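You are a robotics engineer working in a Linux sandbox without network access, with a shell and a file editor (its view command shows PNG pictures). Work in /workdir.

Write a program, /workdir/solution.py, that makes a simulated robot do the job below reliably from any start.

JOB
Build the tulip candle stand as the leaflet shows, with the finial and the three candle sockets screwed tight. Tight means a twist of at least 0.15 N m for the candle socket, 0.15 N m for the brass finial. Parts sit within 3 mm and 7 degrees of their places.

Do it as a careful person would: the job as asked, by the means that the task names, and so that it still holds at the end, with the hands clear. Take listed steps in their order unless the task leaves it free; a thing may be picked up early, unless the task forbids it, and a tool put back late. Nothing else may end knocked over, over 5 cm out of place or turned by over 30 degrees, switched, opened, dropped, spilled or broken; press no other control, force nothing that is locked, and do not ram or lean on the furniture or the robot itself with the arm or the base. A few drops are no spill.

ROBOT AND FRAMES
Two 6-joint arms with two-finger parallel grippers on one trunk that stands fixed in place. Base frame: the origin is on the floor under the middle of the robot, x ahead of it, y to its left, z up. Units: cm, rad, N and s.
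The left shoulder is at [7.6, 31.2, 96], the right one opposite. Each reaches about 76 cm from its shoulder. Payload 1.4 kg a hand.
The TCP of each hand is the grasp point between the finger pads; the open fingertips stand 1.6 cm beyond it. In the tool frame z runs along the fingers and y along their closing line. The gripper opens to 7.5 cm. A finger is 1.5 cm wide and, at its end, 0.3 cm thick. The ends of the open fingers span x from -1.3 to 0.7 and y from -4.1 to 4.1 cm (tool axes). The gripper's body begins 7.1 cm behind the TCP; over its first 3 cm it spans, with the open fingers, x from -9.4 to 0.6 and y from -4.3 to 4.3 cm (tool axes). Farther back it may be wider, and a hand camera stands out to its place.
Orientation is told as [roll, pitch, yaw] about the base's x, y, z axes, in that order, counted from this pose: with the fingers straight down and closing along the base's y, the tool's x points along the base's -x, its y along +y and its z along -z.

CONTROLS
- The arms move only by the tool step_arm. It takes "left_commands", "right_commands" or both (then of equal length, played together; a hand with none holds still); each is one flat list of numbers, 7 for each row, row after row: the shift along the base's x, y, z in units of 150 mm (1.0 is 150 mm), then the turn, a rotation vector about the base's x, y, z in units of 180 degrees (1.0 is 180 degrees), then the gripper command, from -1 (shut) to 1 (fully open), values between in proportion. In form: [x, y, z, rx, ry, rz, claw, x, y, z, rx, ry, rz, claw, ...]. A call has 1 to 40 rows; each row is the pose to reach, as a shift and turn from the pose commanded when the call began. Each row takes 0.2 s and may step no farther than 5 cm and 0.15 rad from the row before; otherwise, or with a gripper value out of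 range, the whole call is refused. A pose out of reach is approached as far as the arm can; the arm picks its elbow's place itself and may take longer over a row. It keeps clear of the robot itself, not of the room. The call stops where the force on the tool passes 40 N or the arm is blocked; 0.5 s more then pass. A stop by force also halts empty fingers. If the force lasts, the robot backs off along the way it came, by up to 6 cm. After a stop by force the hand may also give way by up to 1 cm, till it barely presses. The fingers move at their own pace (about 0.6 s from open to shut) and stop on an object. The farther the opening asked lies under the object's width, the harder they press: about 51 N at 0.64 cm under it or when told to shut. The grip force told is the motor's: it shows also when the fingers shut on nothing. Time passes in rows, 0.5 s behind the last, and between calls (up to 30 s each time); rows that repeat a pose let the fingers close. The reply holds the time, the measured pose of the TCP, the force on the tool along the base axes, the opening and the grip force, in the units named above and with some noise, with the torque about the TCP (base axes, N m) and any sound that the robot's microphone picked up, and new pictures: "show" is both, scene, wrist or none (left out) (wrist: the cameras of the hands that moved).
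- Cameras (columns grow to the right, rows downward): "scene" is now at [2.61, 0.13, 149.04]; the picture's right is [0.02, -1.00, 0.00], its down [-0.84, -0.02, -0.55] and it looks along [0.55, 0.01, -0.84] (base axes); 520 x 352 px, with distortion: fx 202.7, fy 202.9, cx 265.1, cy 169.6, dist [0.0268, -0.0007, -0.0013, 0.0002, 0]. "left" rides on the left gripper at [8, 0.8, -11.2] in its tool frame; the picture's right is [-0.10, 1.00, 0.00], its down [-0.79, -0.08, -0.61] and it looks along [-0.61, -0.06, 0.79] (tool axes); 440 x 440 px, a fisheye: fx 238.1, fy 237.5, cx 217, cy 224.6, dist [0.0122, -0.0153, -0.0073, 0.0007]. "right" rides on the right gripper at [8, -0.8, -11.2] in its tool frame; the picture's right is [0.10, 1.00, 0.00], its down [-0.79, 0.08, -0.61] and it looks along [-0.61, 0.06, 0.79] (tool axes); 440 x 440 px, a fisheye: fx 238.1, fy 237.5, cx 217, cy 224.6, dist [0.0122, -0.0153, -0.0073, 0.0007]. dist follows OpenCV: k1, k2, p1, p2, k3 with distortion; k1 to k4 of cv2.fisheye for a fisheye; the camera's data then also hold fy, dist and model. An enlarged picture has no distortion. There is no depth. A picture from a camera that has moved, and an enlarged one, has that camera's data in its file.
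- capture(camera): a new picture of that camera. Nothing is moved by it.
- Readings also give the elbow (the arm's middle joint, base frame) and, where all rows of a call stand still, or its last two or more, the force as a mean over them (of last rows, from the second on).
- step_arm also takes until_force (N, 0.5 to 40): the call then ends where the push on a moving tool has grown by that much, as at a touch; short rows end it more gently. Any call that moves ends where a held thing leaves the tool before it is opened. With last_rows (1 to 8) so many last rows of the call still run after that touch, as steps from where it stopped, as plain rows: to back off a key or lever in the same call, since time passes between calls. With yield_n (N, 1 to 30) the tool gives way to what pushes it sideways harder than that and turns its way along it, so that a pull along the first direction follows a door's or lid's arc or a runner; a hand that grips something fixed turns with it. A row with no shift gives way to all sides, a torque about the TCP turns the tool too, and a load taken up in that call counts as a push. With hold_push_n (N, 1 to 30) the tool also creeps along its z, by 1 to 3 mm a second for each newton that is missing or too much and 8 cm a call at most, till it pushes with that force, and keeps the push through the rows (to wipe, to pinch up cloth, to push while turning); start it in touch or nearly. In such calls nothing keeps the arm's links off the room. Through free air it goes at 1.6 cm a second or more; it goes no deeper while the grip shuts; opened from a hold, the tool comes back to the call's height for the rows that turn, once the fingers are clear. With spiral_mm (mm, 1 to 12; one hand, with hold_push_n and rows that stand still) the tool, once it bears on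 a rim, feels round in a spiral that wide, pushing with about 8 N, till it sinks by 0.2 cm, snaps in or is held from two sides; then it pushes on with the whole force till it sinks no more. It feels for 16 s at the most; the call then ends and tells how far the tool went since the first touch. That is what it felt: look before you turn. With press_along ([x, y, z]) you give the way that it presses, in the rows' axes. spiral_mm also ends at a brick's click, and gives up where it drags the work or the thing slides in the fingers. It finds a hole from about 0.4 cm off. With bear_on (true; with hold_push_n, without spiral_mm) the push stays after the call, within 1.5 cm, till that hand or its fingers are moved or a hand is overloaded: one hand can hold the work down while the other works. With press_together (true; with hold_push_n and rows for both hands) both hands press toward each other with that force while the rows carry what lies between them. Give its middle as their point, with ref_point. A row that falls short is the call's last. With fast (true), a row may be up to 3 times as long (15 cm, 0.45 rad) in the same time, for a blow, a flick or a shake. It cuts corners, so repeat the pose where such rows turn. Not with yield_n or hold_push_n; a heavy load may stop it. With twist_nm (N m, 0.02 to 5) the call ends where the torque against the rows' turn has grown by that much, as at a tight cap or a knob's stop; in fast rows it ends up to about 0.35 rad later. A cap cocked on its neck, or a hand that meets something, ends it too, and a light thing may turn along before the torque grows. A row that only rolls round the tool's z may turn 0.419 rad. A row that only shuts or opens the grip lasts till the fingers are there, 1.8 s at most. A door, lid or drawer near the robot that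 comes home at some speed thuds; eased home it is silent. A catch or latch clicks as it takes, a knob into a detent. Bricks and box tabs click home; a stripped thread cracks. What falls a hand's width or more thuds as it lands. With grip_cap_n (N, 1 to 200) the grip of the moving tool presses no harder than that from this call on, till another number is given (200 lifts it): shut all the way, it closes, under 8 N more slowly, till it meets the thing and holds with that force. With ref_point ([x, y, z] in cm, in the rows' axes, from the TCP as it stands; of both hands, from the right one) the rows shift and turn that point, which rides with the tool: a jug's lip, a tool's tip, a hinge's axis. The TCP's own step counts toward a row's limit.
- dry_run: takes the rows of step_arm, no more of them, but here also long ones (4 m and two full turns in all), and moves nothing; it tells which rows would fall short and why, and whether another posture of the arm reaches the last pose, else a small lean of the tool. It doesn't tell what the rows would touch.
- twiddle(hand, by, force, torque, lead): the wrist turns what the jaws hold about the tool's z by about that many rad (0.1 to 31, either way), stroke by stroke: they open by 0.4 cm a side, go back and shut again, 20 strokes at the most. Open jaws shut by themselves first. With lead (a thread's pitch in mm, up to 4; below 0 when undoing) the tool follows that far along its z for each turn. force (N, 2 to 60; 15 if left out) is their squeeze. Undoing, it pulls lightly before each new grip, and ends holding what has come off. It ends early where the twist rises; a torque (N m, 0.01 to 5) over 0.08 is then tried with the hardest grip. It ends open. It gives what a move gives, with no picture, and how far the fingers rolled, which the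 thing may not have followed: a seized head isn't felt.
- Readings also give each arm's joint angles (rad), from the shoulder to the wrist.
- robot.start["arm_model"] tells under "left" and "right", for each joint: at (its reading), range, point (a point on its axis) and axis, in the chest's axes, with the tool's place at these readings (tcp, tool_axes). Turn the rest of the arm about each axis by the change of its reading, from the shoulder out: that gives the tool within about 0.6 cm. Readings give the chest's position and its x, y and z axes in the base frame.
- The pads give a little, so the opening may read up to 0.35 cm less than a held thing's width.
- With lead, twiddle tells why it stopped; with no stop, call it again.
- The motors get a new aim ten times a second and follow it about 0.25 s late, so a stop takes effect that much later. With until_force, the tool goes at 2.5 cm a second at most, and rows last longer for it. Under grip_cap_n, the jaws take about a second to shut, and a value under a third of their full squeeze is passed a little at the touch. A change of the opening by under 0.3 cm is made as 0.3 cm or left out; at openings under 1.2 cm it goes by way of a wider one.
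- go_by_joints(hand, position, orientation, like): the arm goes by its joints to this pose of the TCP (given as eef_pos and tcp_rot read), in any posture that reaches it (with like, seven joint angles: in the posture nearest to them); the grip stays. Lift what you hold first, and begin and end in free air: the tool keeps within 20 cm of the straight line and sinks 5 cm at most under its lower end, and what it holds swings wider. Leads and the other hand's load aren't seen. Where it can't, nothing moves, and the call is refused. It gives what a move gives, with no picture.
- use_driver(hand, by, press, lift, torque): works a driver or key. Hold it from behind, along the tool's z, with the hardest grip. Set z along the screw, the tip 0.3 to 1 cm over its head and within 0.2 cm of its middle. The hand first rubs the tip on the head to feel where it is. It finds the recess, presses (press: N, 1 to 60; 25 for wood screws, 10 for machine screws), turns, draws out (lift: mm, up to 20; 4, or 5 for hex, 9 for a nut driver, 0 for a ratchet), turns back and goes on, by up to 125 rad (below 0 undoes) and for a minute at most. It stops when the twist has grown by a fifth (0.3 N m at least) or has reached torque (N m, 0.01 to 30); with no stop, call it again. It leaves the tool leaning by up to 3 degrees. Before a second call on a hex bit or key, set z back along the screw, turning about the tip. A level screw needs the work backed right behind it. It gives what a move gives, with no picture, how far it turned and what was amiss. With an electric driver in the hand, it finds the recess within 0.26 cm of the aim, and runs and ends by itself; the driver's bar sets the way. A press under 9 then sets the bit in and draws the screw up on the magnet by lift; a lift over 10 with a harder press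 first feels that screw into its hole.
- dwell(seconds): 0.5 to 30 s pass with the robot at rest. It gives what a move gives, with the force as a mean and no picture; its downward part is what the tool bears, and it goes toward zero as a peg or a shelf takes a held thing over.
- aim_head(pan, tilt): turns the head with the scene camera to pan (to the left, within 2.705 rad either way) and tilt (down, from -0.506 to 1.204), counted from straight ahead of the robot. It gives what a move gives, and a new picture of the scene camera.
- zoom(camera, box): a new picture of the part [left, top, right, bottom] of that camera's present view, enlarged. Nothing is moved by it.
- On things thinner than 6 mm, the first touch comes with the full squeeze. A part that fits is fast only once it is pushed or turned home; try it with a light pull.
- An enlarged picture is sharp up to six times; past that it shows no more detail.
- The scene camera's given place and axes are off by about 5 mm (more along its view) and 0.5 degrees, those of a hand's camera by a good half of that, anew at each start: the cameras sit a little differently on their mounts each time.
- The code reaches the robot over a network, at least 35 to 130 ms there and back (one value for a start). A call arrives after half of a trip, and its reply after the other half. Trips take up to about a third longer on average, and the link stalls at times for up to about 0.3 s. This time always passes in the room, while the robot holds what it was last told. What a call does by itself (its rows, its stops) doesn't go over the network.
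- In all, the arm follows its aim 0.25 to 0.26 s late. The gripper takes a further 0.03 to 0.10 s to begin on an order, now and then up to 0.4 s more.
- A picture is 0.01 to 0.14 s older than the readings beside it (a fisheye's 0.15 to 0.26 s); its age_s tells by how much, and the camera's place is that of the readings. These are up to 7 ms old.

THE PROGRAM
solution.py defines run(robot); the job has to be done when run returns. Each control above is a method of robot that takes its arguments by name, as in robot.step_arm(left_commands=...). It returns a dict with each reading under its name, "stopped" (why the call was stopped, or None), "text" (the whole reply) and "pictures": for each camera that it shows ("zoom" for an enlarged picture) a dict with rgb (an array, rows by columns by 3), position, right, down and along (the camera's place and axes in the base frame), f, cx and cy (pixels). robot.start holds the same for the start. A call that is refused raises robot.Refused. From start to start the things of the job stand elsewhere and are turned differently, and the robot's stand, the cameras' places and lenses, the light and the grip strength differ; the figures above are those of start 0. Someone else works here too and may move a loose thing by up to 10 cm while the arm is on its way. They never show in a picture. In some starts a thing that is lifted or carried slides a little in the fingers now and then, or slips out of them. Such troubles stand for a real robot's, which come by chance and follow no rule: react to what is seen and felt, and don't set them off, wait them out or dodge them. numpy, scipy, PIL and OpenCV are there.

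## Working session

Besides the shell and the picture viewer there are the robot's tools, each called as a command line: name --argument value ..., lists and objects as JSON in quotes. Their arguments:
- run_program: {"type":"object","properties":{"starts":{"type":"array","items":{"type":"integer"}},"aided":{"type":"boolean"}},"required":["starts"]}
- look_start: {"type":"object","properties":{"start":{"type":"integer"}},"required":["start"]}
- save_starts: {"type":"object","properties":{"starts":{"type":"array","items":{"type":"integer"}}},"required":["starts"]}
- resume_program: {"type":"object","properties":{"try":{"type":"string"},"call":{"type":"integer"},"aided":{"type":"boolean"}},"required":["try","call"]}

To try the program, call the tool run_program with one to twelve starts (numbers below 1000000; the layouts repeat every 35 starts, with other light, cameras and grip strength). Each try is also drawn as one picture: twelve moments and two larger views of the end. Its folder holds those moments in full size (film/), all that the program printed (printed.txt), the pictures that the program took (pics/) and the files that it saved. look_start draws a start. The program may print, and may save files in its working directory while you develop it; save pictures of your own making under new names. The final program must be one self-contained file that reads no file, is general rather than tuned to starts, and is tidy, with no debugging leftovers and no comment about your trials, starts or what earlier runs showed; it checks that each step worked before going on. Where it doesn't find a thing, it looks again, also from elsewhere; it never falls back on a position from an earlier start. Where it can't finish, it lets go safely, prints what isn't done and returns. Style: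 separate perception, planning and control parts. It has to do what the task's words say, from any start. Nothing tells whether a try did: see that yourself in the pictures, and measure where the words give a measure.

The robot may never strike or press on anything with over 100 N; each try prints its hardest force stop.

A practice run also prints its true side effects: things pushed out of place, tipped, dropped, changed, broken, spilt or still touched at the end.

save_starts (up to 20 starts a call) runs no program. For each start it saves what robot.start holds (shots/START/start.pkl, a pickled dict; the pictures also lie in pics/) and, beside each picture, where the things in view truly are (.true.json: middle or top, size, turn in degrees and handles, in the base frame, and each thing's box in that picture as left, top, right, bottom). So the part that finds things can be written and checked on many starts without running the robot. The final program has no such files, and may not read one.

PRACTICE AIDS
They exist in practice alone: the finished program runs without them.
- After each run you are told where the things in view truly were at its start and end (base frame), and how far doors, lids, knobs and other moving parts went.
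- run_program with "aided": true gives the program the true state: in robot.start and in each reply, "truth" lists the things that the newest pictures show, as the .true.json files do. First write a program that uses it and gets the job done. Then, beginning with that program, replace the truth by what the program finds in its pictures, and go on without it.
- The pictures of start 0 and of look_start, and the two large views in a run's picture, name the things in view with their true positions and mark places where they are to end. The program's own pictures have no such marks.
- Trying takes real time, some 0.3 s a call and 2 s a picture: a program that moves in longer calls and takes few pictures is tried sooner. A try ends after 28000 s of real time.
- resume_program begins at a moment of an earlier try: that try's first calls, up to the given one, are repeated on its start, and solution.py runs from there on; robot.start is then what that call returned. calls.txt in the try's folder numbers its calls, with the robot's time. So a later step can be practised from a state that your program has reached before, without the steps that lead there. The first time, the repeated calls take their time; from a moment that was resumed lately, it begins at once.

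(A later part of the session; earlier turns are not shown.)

run_program --starts '[0,2]' --aided true

```text
start 0: the program crashed; ended at 123 s after 63 calls; force stops 0; side effects: none; picture: runs/012_start0/film.png
truly, at the start (base frame, cm): candle stand foot middle [48.1, 2.4, 81.9], turned -118.0 degrees; wax pan middle [37.9, -23.6, 75.1], turned -93.0 degrees; short candle middle [36.4, 26.8, 77.7], turned -92.0 degrees; red tulip glass middle [37.4, -32.8, 79.1], turned -93.0 degrees; brass branch middle [53.9, 35.2, 77.0], turned -92.0 degrees; brass branch middle [45.4, 35.6, 77.0], turned -92.0 degrees; wax pan middle [46.5, -24.0, 75.1], turned -93.0 degrees; short candle middle [45.0, 26.5, 77.7], turned -92.0 degrees; red tulip glass middle [54.6, -33.7, 79.1], turned -93.0 degrees; red tulip glass middle [46.0, -33.3, 79.1], turned -93.0 degrees; wax pan middle [55.1, -24.4, 75.1], turned -93.0 degrees; short candle middle [53.6, 26.2, 77.7], turned -92.0 degrees; brass branch middle [36.8, 35.9, 77.0], turned -92.0 degrees; locking disc middle [47.7, 19.9, 75.1], turned -92.0 degrees; candle socket middle [38.3, -15.9, 75.9], turned -93.0 degrees; candle socket middle [46.9, -16.3, 75.9], turned -93.0 degrees
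truly, at the end (base frame, cm): candle stand foot middle [35.8, -1.7, 81.9], turned -111.0 degrees; wax pan middle [37.9, -23.6, 75.1], turned -93.0 degrees; short candle middle [36.4, 26.8, 77.7], turned -92.0 degrees; red tulip glass middle [37.4, -32.8, 79.1], turned -93.0 degrees; brass branch middle [53.9, 35.2, 77.0], turned -92.0 degrees; brass branch middle [45.4, 35.6, 77.0], turned -92.0 degrees; wax pan middle [46.5, -24.0, 75.1], turned -93.0 degrees; short candle middle [45.0, 26.5, 77.7], turned -92.0 degrees; red tulip glass middle [54.6, -33.7, 79.1], turned -93.0 degrees; red tulip glass middle [46.0, -33.3, 79.1], turned -93.0 degrees; wax pan middle [55.1, -24.4, 75.1], turned -93.0 degrees; short candle middle [53.6, 26.2, 77.7], turned -92.0 degrees; brass branch middle [34.8, 3.5, 86.9], turned 99.0 degrees; locking disc middle [47.7, 19.9, 75.1], turned -92.0 degrees; candle socket middle [38.3, -15.9, 75.9], turned -93.0 degrees; candle socket middle [46.9, -16.3, 75.9], turned -93.0 degrees
0/139 d0.1; branch 0.50/277 d20.8
  #11 at branch: left 0.63/165 d0.0; branch 0.54/189 d0.1
     settled in 0 0.32453209631031565 [ 0.18 -0.06  0.25 -0.07 -0.03 -0.01]
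   width 1.71
  #12 held branch: left 0.61/152 d0.1; branch 0.54/144 d1.3
   in hand [-0.55 -1.12  0.39  0.68 -0.24  0.77] w 1.71
  #13 line branch: foot 0.59/442,0.61/454 d18.4; left 0.49/135,0.61/99 d0.3; branch 0.56/146,0.62/217 d1.0
   miss [-17.52 -10.11  35.46  -0.59  -0.7   -0.33] sd [0.16 0.15 0.17 0.19 0.25 0.21]
     1.0 [-1.73 -2.45 31.22 -0.35  0.38 -0.19]
     0.4 [ 1.06  0.78 22.79  0.12 -0.12  0.12]
  #14 line branch: foot 0.67/296,0.36/421 d2.1; left 0.48/94,0.00/0 d0.0; branch 0.52/144,0.58/180 d0.1
   miss [ 0.92 -0.11 24.48  0.03  0.04  0.3 ] sd [0.11 0.11 0.11 0.15 0.2  0.17]
     settled in 4 0.4885550888000703 [ 0.21  0.41  0.15  0.02  0.01 -0.01]
   at 1.6 [ 0.35  0.97 16.92 -0.18  0.11 -0.09]
     settled in 1 0.6810126193755408 [ 0.47 -0.39  0.27 -0.02  0.09 -0.06]
   at 0.8999999999999999 [ 0.48  0.6  10.66 -0.3   0.17  0.06]
     settled in 0 0.7998424487944629 [ 0.67 -0.39 -0.    0.07  0.2  -0.03]
   at 0 [ 0.58  0.59  1.64 -0.42  0.32  0.07]
   pressed [ 0.5   0.85  0.28 -0.43  0.24 -0.04] f [1.1 0.7 4.1]
  #15 in branch: foot 0.67/310,0.19/430 d0.6; left 0.48/106,0.00/2 d0.0; branch 0.53/111,0.56/127 d0.9
   miss [ 1.29  0.54  1.36 -0.33  0.51 -0.04] sd [0.18 0.16 0.11 0.19 0.23 0.21]
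  #16 left branch: foot 0.59/458,0.27/465 d0.8; branch 0.57/215,0.58/249 d1.4; left 0.64/121,0.62/48 d0.1
   miss [ 2.04 -0.55  1.15 -0.05 -0.31  0.89] sd [0.19 0.19 0.14 0.22 0.31 0.2 ]
Traceback (most recent call last):
  File "solution.py", line 1728, in run
    stage(job, 'branches', job.branches)
    ~~~~~^^^^^^^^^^^^^^^^^^^^^^^^^^^^^^^
  File "solution.py", line 1723, in stage
    work(); job.done.append(name); checkpoint(job, name)
    ~~~~^^
  File "solution.py", line 1704, in branches
    if seat.miss(br)[2] > 0.1: self.press_home(L, br, seat)
                               ~~~~~~~~~~~~~~~^^^^^^^^^^^^^
  File "solution.py", line 1657, in press_home
    top = apply(part.at, (0, 0, PEG_TOP)); room = self.obstacles([part]); best = (-np.inf,)
                                                  ^^^^^^^^^^^^^^
AttributeError: 'Job' object has no attribute 'obstacles'

start 2: the program crashed; ended at 134 s after 70 calls; force stops 0; side effects: none; picture: runs/012_start2/film.png
truly, at the start (base frame, cm): candle stand foot middle [55.0, -0.5, 81.9], turned -97.0 degrees; wax pan middle [40.6, -26.4, 75.1], turned -90.0 degrees; short candle middle [41.7, 22.5, 77.7], turned -89.0 degrees; red tulip glass middle [40.6, -35.7, 79.1], turned -90.0 degrees; brass branch middle [58.7, 31.8, 77.0], turned -89.0 degrees; brass branch middle [50.1, 31.7, 77.0], turned -89.0 degrees; wax pan middle [49.2, -26.4, 75.1], turned -90.0 degrees; short candle middle [50.2, 22.6, 77.7], turned -89.0 degrees; red tulip glass middle [57.8, -35.6, 79.1], turned -90.0 degrees; red tulip glass middle [49.2, -35.7, 79.1], turned -90.0 degrees; wax pan middle [57.8, -26.3, 75.1], turned -90.0 degrees; short candle middle [58.8, 22.8, 77.7], turned -89.0 degrees; brass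 branch middle [41.5, 31.6, 77.0], turned -89.0 degrees; locking disc middle [53.3, 16.2, 75.1], turned -89.0 degrees; candle socket middle [40.5, -18.7, 75.9], turned -90.0 degrees; candle socket middle [49.1, -18.7, 75.9], turned -90.0 degrees
truly, at the end (base frame, cm): candle stand foot middle [44.3, -5.1, 81.9], turned -119.0 degrees; wax pan middle [40.6, -26.4, 75.1], turned -90.0 degrees; short candle middle [41.7, 22.5, 77.7], turned -89.0 degrees; red tulip glass middle [40.6, -35.7, 79.1], turned -90.0 degrees; brass branch middle [58.7, 31.8, 77.0], turned -89.0 degrees; brass branch middle [50.1, 31.7, 77.0], turned -89.0 degrees; wax pan middle [49.2, -26.4, 75.1], turned -90.0 degrees; short candle middle [50.2, 22.6, 77.7], turned -89.0 degrees; red tulip glass middle [57.8, -35.6, 79.1], turned -90.0 degrees; red tulip glass middle [49.2, -35.7, 79.1], turned -90.0 degrees; wax pan middle [57.8, -26.3, 75.1], turned -90.0 degrees; short candle middle [58.8, 22.8, 77.7], turned -89.0 degrees; brass branch middle [43.7, 0.3, 87.5], turned 85.0 degrees; locking disc middle [53.3, 16.2, 75.1], turned -89.0 degrees; candle socket middle [40.5, -18.7, 75.9], turned -90.0 degrees; candle socket middle [49.1, -18.7, 75.9], turned -90.0 degrees
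nch: foot 0.60/438,0.66/462 d9.1; left 0.53/137,0.68/75 d0.4; branch 0.43/155,0.57/229 d0.8
   miss [ 5.41 -1.5  35.61  0.39 -0.22  0.69] sd [0.18 0.18 0.19 0.2  0.25 0.24]
     1.0 [ 0.53 -0.36 27.77  0.35 -0.03 -0.04]
     0.4 [ 1.19 -0.51 24.    0.17 -0.26  0.24]
  #15 line branch: foot 0.58/295,0.50/415 d0.8; left 0.47/104,0.00/4 d0.1; branch 0.41/155,0.53/166 d0.1
   miss [ 1.14 -1.17 23.97  0.08 -0.32  0.35] sd [0.13 0.13 0.12 0.16 0.2  0.18]
     settled in 6 0.6212155568962525 [ 0.43  0.34  0.06 -0.19  0.18 -0.13]
   at 1.6 [-0.78 -0.43 17.73 -0.58 -0.19  0.32]
     settled in 2 0.8065468335203243 [-0.17  0.58  0.37 -0.12  0.34 -0.13]
   at 0.8999999999999999 [-1.32 -1.47 11.56 -0.9   0.13  0.25]
     settled in 2 1.4862470963596959 [-0.63  1.23  0.2   0.06  0.49 -0.11]
   at 0 [-2.01 -1.76  4.94 -1.2   0.31  0.21]
   pressed [-0.81  1.15 -3.61 -0.49 -0.23  0.11] f [ 0.1 -0.3  1.7]
  #16 in branch: foot 0.59/255,0.27/418 d1.8; left 0.41/117,0.32/11 d0.1; branch 0.12/140,0.20/94 d5.1
   miss [ 1.66 -0.57 -6.8  -1.38 -3.68  0.08] sd [0.2  0.21 0.15 0.26 0.31 0.26]
  #17 in branch retry: foot 0.62/252,0.27/420 d1.8; left 0.41/117,0.25/12 d0.1; branch 0.22/135,0.22/163 d16.3
   miss [-7.69  1.59 12.27  2.06 13.29 -0.1 ]
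  #18 left branch: foot 0.58/430,0.31/450 d1.4; branch 0.34/248,0.16/282 d7.9; left 0.59/137,0.44/60 d0.0
   miss [-5.02  5.86 18.75 -0.51 11.57 -3.39] sd [0.22 0.21 0.27 0.37 0.49 0.18]
  #19 left branch retry: foot 0.58/430,0.31/450 d1.4; branch 0.34/248,0.16/282 d7.9; left 0.59/137,0.44/60 d0.0
   miss [-5.02  5.86 18.75 -0.51 11.57 -3.39]
Traceback (most recent call last):
  File "solution.py", line 1728, in run
    stage(job, 'branches', job.branches)
    ~~~~~^^^^^^^^^^^^^^^^^^^^^^^^^^^^^^^
  File "solution.py", line 1723, in stage
    work(); job.done.append(name); checkpoint(job, name)
    ~~~~^^
  File "solution.py", line 1704, in branches
    if seat.miss(br)[2] > 0.1: self.press_home(L, br, seat)
                               ~~~~~~~~~~~~~~~^^^^^^^^^^^^^
  File "solution.py", line 1657, in press_home
    top = apply(part.at, (0, 0, PEG_TOP)); room = self.obstacles([part]); best = (-np.inf,)
                                                  ^^^^^^^^^^^^^^
AttributeError: 'Job' object has no attribute 'obstacles'
```

```bash
cd /workdir && ls -la && wc -l src/*.py dev.py xjob.py x4.py
```

```text
total 1200
drwxr-xr-x 10 agent agent   4096 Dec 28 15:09 .
drwxr-xr-x 22 root  root    4096 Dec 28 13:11 ..
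drwxr-xr-x  2 agent agent   4096 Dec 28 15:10 __pycache__
-rw-r--r--  1 agent agent   1621 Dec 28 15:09 a1.py
-rw-r--r--  1 agent agent   3348 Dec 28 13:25 base0.py
-rw-r--r--  1 agent agent   1149 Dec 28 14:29 c1.py
-rw-r--r--  1 agent agent   2323 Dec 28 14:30 c2.py
-rw-r--r--  1 agent agent 888627 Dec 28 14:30 calib.pkl
-rw-r--r--  1 agent agent    922 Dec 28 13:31 cams.pkl
-rw-r--r--  1 agent agent   4282 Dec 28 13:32 cams2.pkl
-rw-r--r--  1 agent agent   6445 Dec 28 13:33 cams3.pkl
-rw-r--r--  1 agent agent   4859 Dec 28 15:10 dev.py
-rw-r--r--  1 agent agent   1046 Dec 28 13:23 e1.py
-rw-r--r--  1 agent agent   1447 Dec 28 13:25 e2.py
-rw-r--r--  1 agent agent    804 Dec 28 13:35 e3.py
-rw-r--r--  1 agent agent   1148 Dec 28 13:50 e4.py
-rw-r--r--  1 agent agent   1983 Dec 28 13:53 e5.py
-rw-r--r--  1 agent agent   1382 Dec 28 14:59 fr.py
-rw-r--r--  1 agent agent   2027 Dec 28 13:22 kin.py
-rw-r--r--  1 agent agent   1529 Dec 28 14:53 lib.py
-rw-r--r--  1 agent agent   1112 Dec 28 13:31 m1.py
-rw-r--r--  1 agent agent   2473 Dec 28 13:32 m2.py
-rw-r--r--  1 agent agent   3318 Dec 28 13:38 m3.py
-rwxr-xr-x  1 agent agent    186 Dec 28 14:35 mk.sh
-rw-r--r--  1 agent agent   6149 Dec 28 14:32 models.py
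-rw-r--r--  1 agent agent    575 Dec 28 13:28 mont.py
drwxr-xr-x  3 agent agent   4096 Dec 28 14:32 old
-rw-r--r--  1 agent agent   3131 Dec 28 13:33 par.json
drwxr-xr-x  2 agent agent   4096 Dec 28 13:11 pics
drwxr-xr-x 23 agent agent   4096 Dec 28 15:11 runs
-rw-r--r--  1 agent agent   2662 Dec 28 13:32 shapefit.py
drwxr-xr-x 22 agent agent   4096 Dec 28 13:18 shots
-rw-r--r--  1 agent agent  90757 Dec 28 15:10 solution.py
drwxr-xr-x  2 agent agent   4096 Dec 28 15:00 src
drwxr-xr-x  3 agent agent   4096 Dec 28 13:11 start0
-rw-r--r--  1 agent agent    836 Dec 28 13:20 t1.py
-rw-r--r--  1 agent agent    645 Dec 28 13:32 t2.py
-rw-r--r--  1 agent agent   1112 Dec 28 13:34 t3.py
-rw-r--r--  1 agent agent   1054 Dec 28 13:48 t4.py
-rw-r--r--  1 agent agent    791 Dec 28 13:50 t5.py
-rw-r--r--  1 agent agent    625 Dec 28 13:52 t6.py
-rw-r--r--  1 agent agent    764 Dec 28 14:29 t7.py
-rw-r--r--  1 agent agent    630 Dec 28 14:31 t8.py
-rw-r--r--  1 agent agent    589 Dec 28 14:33 t9.py
drwxr-xr-x  2 agent agent   4096 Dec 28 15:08 v
-rw-r--r--  1 agent agent    647 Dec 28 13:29 view.py
-rw-r--r--  1 agent agent   6303 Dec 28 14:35 x1.py
-rw-r--r--  1 agent agent   9602 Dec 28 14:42 x2.py
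-rw-r--r--  1 agent agent   2472 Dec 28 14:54 x3.py
-rw-r--r--  1 agent agent   3144 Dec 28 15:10 x4.py
-rw-r--r--  1 agent agent  13066 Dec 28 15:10 xjob.py
  113 src/10_geom.py
  144 src/20_shape.py
  108 src/25_parts.py
  108 src/30_estimate.py
  311 src/35_fit.py
   87 src/40_eyes.py
  300 src/50_arm.py
  250 src/60_plan.py
   86 dev.py
  216 xjob.py
   44 x4.py
 1767 total
```

```bash
cd /workdir && cat src/10_geom.py src/20_shape.py src/25_parts.py
```

```text
import math
from itertools import combinations

import cv2
import numpy as np
from scipy.linalg import block_diag
from scipy.spatial import ConvexHull
from scipy.spatial.transform import Rotation

# =====================================================================================
# Geometry (centimetres and radians; a pose is a 4 x 4 matrix)
# =====================================================================================

X, Y, Z = np.eye(3)
DEG = math.pi / 180


def unit(v):
    v = np.asarray(v, float)
    return v / np.maximum(np.linalg.norm(v, axis=-1, keepdims=True), 1e-12)


def rot(vector):
    return cv2.Rodrigues(np.array(vector, float))[0]


def rotvec(matrix):
    return Rotation.from_matrix(matrix).as_rotvec()


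def square_up(matrix):
    left, _, right = np.linalg.svd(matrix)
    return left @ right


def pose(position=(0, 0, 0), axes=None):
    out = np.eye(4)
    out[:3, 3] = position
    if axes is not None:
        out[:3, :3] = axes
    return out


def upright(position, yaw=0.0):
    return pose(position, rot(Z * yaw))


def inv(a):
    return pose(-a[:3, :3].T @ a[:3, 3], a[:3, :3].T)


def apply(a, points):
    return np.asarray(points, float) @ a[:3, :3].T + a[:3, 3]


def shifted(a, shift):
    return pose(a[:3, 3] + shift, a[:3, :3])


def nudged(a, twist):
    """The pose shifted by twist[:3] and turned about its own origin by twist[3:]."""
    return pose(a[:3, 3] + twist[:3], rot(twist[3:]) @ a[:3, :3])


def difference(a, b):
    """The twist that nudges b into a."""
    return np.r_[a[:3, 3] - b[:3, 3], rotvec(a[:3, :3] @ b[:3, :3].T)]


def between(a, b, share):
    return nudged(a, share * difference(b, a))


def lever(arm):
    """Carries a twist about one point over to a point that lies arm away from it."""
    out = np.eye(6)
    out[:3, 3:] = [[0, arm[2], -arm[1]], [-arm[2], 0, arm[0]], [arm[1], -arm[0], 0]]
    return out


def both(axes):
    """Turns the two halves of a twist."""
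    out = np.zeros((6, 6))
    out[:3, :3] = out[3:, 3:] = axes
    return out


def turned_about(a, point, angle):
    """The pose turned about the vertical through a point."""
    return upright(point, angle) @ pose(-np.asarray(point)) @ a


def turn_between(a, b):
    """The shortest rotation that takes direction a to direction b."""
    axis = np.cross(a, b)
    return rot(unit(axis) * math.atan2(np.linalg.norm(axis), np.dot(a, b)))


def heading(azimuth):
    return np.array([math.cos(azimuth), math.sin(azimuth), 0.0])


def azimuth_of(v):
    return math.atan2(v[1], v[0])


def wrap(angle, period=2 * math.pi):
    return (angle + period / 2) % period - period / 2


def lean_of(a):
    return math.acos(min(1.0, max(-1.0, a[2, 2])))


# =====================================================================================
# Perception: shapes, with the edges that they show and the sight lines that they block
# =====================================================================================

class Shape:
    """A rigid body made of turned surfaces and convex blocks."""

    def __init__(self, spacing=0.15, error=0.03):
        self.spacing, self.error = spacing, error
        self.cones = []
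        self.blocks = []
        self.creases = []
        self.flanks = []
        self.packed = None

    def lathe(self, profile, at=None, smooth=(), silent=(), colour=0):
        """A surface turned about z from (radius, height) points, with the material on their left.

        Corners listed in smooth show an edge only as an outline; faces listed in silent show none.
        """
        at = np.eye(4) if at is None else at
        profile = np.asarray(profile, float)
        step = unit(np.diff(profile, axis=0))
        normals = np.c_[step[:, 1], -step[:, 0]]
        for i, ((r0, z0), (r1, z1)) in enumerate(zip(profile[:-1], profile[1:])):
            self.cones.append(np.r_[at[:3, 3], at[:3, 2], r0, z0, r1, z1])
            if abs(z1 - z0) > 0.1 and normals[i, 0] > 0 and i not in silent:
                count = max(1, round(math.hypot(r1 - r0, z1 - z0) / self.spacing))
                for t in (np.arange(count) + 0.5) / count:
                    self.flanks.append(np.r_[at[:3, 3], at[:3, 2], r0 + t * (r1 - r0), z0 + t * (z1 - z0),
                                             normals[i], colour])
        for i in range(1, len(profile) - 1):
            radius, height = profile[i]
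            if radius < 0.05 or (i in silent and i - 1 in silent):
                continue
            count = max(12, round(2 * math.pi * radius / self.spacing))
            angle = np.arange(count) * 2 * math.pi / count
            out = np.outer(np.cos(angle), at[:3, 0]) + np.outer(np.sin(angle), at[:3, 1])
            up = at[:3, 2]
            self.creases.append(np.c_[at[:3, 3] + radius * out + height * up, np.cross(up, out),
                                      normals[i - 1, 0] * out + normals[i - 1, 1] * up,
                                      normals[i, 0] * out + normals[i, 1] * up,
                                      np.full(count, i not in smooth), np.full(count, colour)])
        return self

    def tube(self, path, radius):
        """A bent rod through the given points."""
        path = np.asarray(path, float)
        for a, b in zip(path[:-1], path[1:]):
            self.lathe([(radius, 0), (radius, np.linalg.norm(b - a))], pose(a, turn_between(Z, unit(b - a))))
        return self

    def block(self, corners, at=None, edges=True, colour=0):
        """A convex block from its corners."""
        corners = np.asarray(corners, float) if at is None else apply(at, corners)
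        planes = ConvexHull(corners).equations
        _, first = np.unique(np.round(planes, 4) + 0.0, axis=0, return_index=True)
        planes = planes[np.sort(first)]
        self.blocks.append(planes)
        if edges:
            on = np.abs(corners @ planes[:, :3].T + planes[:, 3]) < 1e-3
            for i in range(len(corners)):
                for j in range(i):
                    faces = np.flatnonzero(on[i] & on[j])
                    if len(faces) == 2:
                        self.edge(corners[i], corners[j], *planes[faces, :3], colour=colour)
        return self

    def box(self, x, y, z, at=None, edges=True, colour=0):
        return self.block([(a, b, c) for a in x for b in y for c in z], at, edges, colour)

    def edge(self, a, b, normal_a, normal_b, colour=0, crease=True):
        """A straight edge between two faces; unless it is a crease it shows only as an outline."""
        count = max(1, round(np.linalg.norm(b - a) / self.spacing))
        t = (np.arange(count) + 0.5) / count
        self.creases.append(np.c_[a + np.outer(t, b - a),
                                  np.tile(np.r_[unit(b - a), normal_a, normal_b, crease, colour], (count, 1))])
        return self

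    def pack(self):
        if self.packed is None:
            most = max([len(b) for b in self.blocks], default=1)
            blocks = np.array([np.vstack([b] + [b[:1]] * (most - len(b))) for b in self.blocks]).reshape(-1, most, 4)
            creases = np.vstack(self.creases) if self.creases else np.zeros((0, 14))
            self.packed = np.array(self.cones).reshape(-1, 10), blocks, creases, np.array(self.flanks).reshape(-1, 11)
        return self.packed

    def edges(self, eye):
        """Edge points as seen from eye: place, tangent, outward normal, is outline, can show, colour."""
        _, _, creases, flanks = self.pack()
        view = unit(eye - creases[:, :3])
        facing_a, facing_b = (np.sum(view * creases[:, k:k + 3], axis=1) for k in (6, 9))
        outline = facing_a * facing_b < 0
        shows = outline | ((creases[:, 12] > 0) & (facing_a > 0) & (facing_b > 0))
        parts = [(creases[:, :3], creases[:, 3:6], unit(creases[:, 6:9] + creases[:, 9:12]), outline, shows,
                  creases[:, 13])]
        origin, axis = flanks[:, :3], flanks[:, 3:6]
        radius, height, n_out, n_up = (flanks[:, k, None] for k in range(6, 10))
        eye_up = np.sum((eye - origin) * axis, axis=1, keepdims=True)
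        across = eye - origin - eye_up * axis
        distance = np.maximum(np.linalg.norm(across, axis=1, keepdims=True), 1e-9)
        cosine = (radius - n_up / n_out * (eye_up - height)) / distance
        exists = np.abs(cosine[:, 0]) < 0.98
        cosine = np.clip(cosine, -1, 1)
        for side in (1, -1):
            out = (cosine * across + side * np.sqrt(1 - cosine ** 2) * np.cross(axis, across)) / distance
            parts.append((origin + radius * out + height * axis, n_out * axis - n_up * out,
                          n_out * out + n_up * axis, exists, exists, flanks[:, 10]))
        return [np.concatenate(column) for column in zip(*parts)]

    def hides(self, eye, points):
        """Which of the points this shape hides from eye."""
        cones, blocks, _, _ = self.pack()
        rays = points - eye
        hidden = np.zeros(len(points), bool)
        with np.errstate(divide='ignore', invalid='ignore'):
            if len(cones):
                offset, axis = eye - cones[:, :3], cones[:, 3:6]
                r0, z0, r1, z1 = cones[:, 6:].T
                eye_up, ray_up = np.sum(offset * axis, axis=1), rays @ axis.T
                aa = np.sum(rays * rays, axis=1)[:, None] - ray_up ** 2
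                ab = rays @ offset.T - ray_up * eye_up
                bb = np.sum(offset * offset, axis=1) - eye_up ** 2
                flat = np.abs(z1 - z0) < 1e-3
                t = (z0 - eye_up) / ray_up
                square = aa * t * t + 2 * ab * t + bb
                hit = flat & (t > 0) & (t < 1) & ((square - r0 ** 2) * (square - r1 ** 2) < 0)
                slope = (r1 - r0) / np.where(flat, 1, z1 - z0)
                base = r0 + slope * (eye_up - z0)
                a, b, c = aa - (slope * ray_up) ** 2, ab - base * slope * ray_up, bb - base ** 2
                root = np.sqrt(b * b - a * c)
                for t in ((root - b) / a, (-root - b) / a):
                    height = eye_up + t * ray_up
                    hit |= ~flat & (t > 0) & (t < 1) & ((height - z0) * (height - z1) < 0)
                hidden |= hit.any(axis=1)
            if len(blocks):
                rate = np.einsum('bfk,nk->nbf', blocks[:, :, :3], rays)
                t = -(blocks[:, :, :3] @ eye + blocks[:, :, 3]) / rate
                enters = np.where(rate < 0, t, 0).max(axis=2)
                leaves = np.where(rate >= 0, t, 1).min(axis=2)
                hidden |= (enters < np.minimum(leaves, 1)).any(axis=1)
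        return hidden


# =====================================================================================
# What the parts look like, where they go and how they are held
# =====================================================================================

POCKET_RADIUS, PLATE_TOP, POCKET_TOP, POST_TOP, STUD_TOP = 1.8, 10.5, 12.5, 13.4, 15.8
CUP_REACH, CUP_TOP, CUP_STUD_TOP, PEG_TOP = 6.6, 3.6, 4.8, 3.1
FOOT_RADIUS, FOOT_HEEL = 6.8, 5.7
TRAY_FLOOR = 0.6
FULL_OPENING = 7.5
THIRD = 2 * math.pi / 3


def foot_shape():
    shape = Shape().lathe([
        (0, 0), (6.8, 0), (6.8, 2.0), (6.2, 2.6), (3.6, 2.6), (3.0, 3.2), (1.1, 4.2), (0.9, 4.95), (1.75, 6.42),
        (0.79, 8.42), (1.39, 9.39), (2.9, 10.18), (2.9, PLATE_TOP), (0.85, PLATE_TOP), (0.85, POST_TOP),
        (0.37, POST_TOP), (0.37, STUD_TOP - 0.08), (0.29, STUD_TOP), (0, STUD_TOP)])
    for k in range(3):
        at = upright((0, 0, 0), k * THIRD)
        shape.box((POCKET_RADIUS - 0.82, POCKET_RADIUS + 0.82), (-0.82, 0.82), (PLATE_TOP + 0.002, POCKET_TOP), at)
        shape.block([(x, y, z) for y in (-0.38, 0.38)
                     for x, z in ((2.3, 9.59), (2.3, 10.49), (6.98, 10.29), (6.98, 10.49))], at)
        shape.box((5.94, 6.98), (-0.484, 0.484), (10.492, 10.88), at)
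    return shape


def branch_shape():
    shape = Shape().box((-0.55, 0.55), (-0.55, 0.55), (1.95, PEG_TOP)).box((-0.5, 0.5), (-0.5, 0.5), (0, 1.948))
    shape.tube([(x, 0, z) for x, z in ((0.55, 2.585), (1.46, 2.585), (2.27, 2.31), (3.19, 1.25), (4.06, 0.81),
                                       (5.45, 0.79), (6.33, 1.27), (6.66, 2.16))], 0.38)
    return shape.lathe([(0, 2.39), (0.48, 2.39), (0.88, 2.59), (0.88, CUP_TOP), (0.27, CUP_TOP),
                        (0.27, CUP_STUD_TOP - 0.08), (0.19, CUP_STUD_TOP), (0, CUP_STUD_TOP)], pose((CUP_REACH, 0, 0)))


class Kind:
    """One kind of part.

    bulk lists upright cylinders (x, y, radius, bottom, top) that enclose it. It is gripped on a round side of
    grip_radius that stands grip_at along its x, with the fingertips tip_height above its bottom.
    """

    def __init__(self, name, shape, bulk, weight, grip_radius, tip_height, squeeze, grip_at=0.0):
        self.name, self.shape, self.bulk, self.weight = name, shape, np.array(bulk, float), weight
        self.grip_radius, self.tip_height, self.squeeze, self.grip_at = grip_radius, tip_height, squeeze, grip_at
        self.opening = min(2 * grip_radius + 1.6, FULL_OPENING)
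        self.height = self.bulk[:, 4].max()
        back, front = np.min(self.bulk[:, 0] - self.bulk[:, 2]), np.max(self.bulk[:, 0] + self.bulk[:, 2])
        self.middle = np.array([(back + front) / 2, 0, self.height / 2])
        self.size = math.hypot(front - back, self.height) / 2
        self.grip_point = np.array([grip_at, 0, tip_height + 0.6])

    def __repr__(self):
        return self.name


def turned(profile, smooth=()):
    return Shape().lathe(profile, smooth=smooth)


FOOT = Kind('foot', foot_shape(),
            [(0, 0, 6.8, 0, 2.6), (0, 0, 2.9, 2.6, POCKET_TOP), (0, 0, 0.85, POCKET_TOP, POST_TOP), (0, 0, 0.4, POST_TOP, STUD_TOP)]
            + [(*(r * heading(k * THIRD))[:2], 0.7, 9.7, 10.9) for k in range(3) for r in (3.6, 5.0, 6.4)],
            weight=17.0, grip_radius=0.48, tip_height=10.0, squeeze=200, grip_at=6.46)
BRANCH = Kind('branch', branch_shape(),
              [(0, 0, 0.8, 0, PEG_TOP), (1.6, 0, 0.7, 1.9, 3.0), (3.0, 0, 0.7, 0.8, 2.3), (4.4, 0, 0.7, 0.4, 1.2),
               (CUP_REACH, 0, 0.9, 0.6, CUP_TOP), (CUP_REACH, 0, 0.3, CUP_TOP, CUP_STUD_TOP)],
              weight=0.8, grip_radius=0.88, tip_height=2.3, squeeze=200, grip_at=CUP_REACH)
DISC = Kind('locking disc', turned([(0.42, 0.01), (0.42, 0), (2.59, 0), (2.59, 0.9), (0.42, 1.1), (0.42, 0.01)]),
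            [(0, 0, 2.6, 0, 1.1)], weight=0.8, grip_radius=2.59, tip_height=0.15, squeeze=25)
FINIAL = Kind('finial', turned([(0, 0), (1.33, 0), (1.33, 1.8), (0.5, 2.41), (0.78, 3.09), (0.13, 4.3), (0, 4.3)]),
              [(0, 0, 1.35, 0, 2.1), (0, 0, 0.8, 2.1, 4.3)], weight=0.5, grip_radius=1.33, tip_height=0.35, squeeze=25)
PAN = Kind('wax pan', turned([(0.36, 0.01), (0.36, 0), (2.78, 0), (2.78, 0.96), (2.66, 0.96), (2.66, 0.15), (0.36, 0.15),
                              (0.36, 0.01)]),
           [(0, 0, 2.8, 0, 1.0)], weight=0.3, grip_radius=2.78, tip_height=0.15, squeeze=20)
SOCKET = Kind('candle socket', turned([(0, 0), (1.435, 0), (1.435, 2.4), (1.28, 2.7), (0.9, 2.7), (0.75, 2.52), (0.75, 1.2),
                                       (0, 1.2)], smooth=(2, 5)),
              [(0, 0, 1.45, 0, 2.7)], weight=0.5, grip_radius=1.435, tip_height=1.15, squeeze=25)
CANDLE = Kind('candle', turned([(0, 0), (0.7, 0), (0.7, 5.59), (0.31, 6.2), (0, 6.2)], smooth=(2,)),
              [(0, 0, 0.7, 0, 6.7)], weight=0.1, grip_radius=0.7, tip_height=2.8, squeeze=12)
GLASS = Kind('glass', turned([(1.7, 0.01), (1.7, 0), (1.88, 0), (1.88, 1.68), (1.88, 2.19), (2.76, 4.34), (2.52, 5.66),
                              (2.3, 7.18), (2.82, 9.04), (2.61, 9.04), (2.1, 7.18), (1.7, 0.01)], smooth=(4, 5, 6, 7, 10)),
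             [(0, 0, 1.9, 0, 2.5), (0, 0, 2.85, 2.5, 9.05)], weight=0.5, grip_radius=2.8, tip_height=3.6, squeeze=15)
RING = Shape().lathe([(0, 0), (1.385, 0), (1.385, 1.4), (0.8, 1.4), (0.8, 0.01)])
CRATE = Shape().box((-1.01, 1.01), (-1.01, 1.01), (0, 1.79))

FINGER_TIP = np.array([0.69, 0.0, 1.45])
FINGER_SECTIONS = np.array([
    [(0.69, 0.0, 1.45), (-0.43, 0.0, 1.44), (-0.43, 0.28, 1.44), (0.69, 0.28, 1.45)],
    [(0.68, 0.02, -0.4), (-2.03, 0.02, -0.4), (-2.03, 0.69, -0.4), (0.68, 0.49, -0.4)],
    [(0.62, 0.11, -3.7), (-4.4, 0.11, -3.7), (-4.4, 0.93, -3.7), (0.62, 1.82, -3.7)],
    [(0.6, 0.2, -7.1), (-9.4, 0.2, -7.1), (-9.4, 1.5, -7.1), (0.6, 2.6, -7.1)]])


def gripper_shape(opening):
    """The two fingers, of which the outlines near the tips are known well, and the body behind them."""
    shape = Shape(0.15, 0.1)
    for side in (1, -1):
        sections = (FINGER_SECTIONS + (0, opening / 2, 0)) * (1, side, 1)
        for i, (near, far) in enumerate(zip(sections[:-1], sections[1:])):
            shape.block(np.vstack([near, far]), edges=False)
            normals = unit(np.cross(np.roll(far, -1, 0) - near, far - np.roll(near, -1, 0)))
            normals *= np.sign(np.sum(normals * (near - near.mean(axis=0)), axis=1, keepdims=True))
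            for j in range(4 if i < 2 else 0):
                shape.edge(near[j], far[j], normals[j - 1], normals[j], crease=False)
                if i == 0:
                    shape.edge(near[j], near[(j + 1) % 4], normals[j], Z, crease=False)
    return shape.box((-9.4, 0.6), (-4.6, 4.6), (-10.1, -7.1), edges=False).box((-7.4, -1.4), (-3, 3), (-20, -10.1), edges=False)
```

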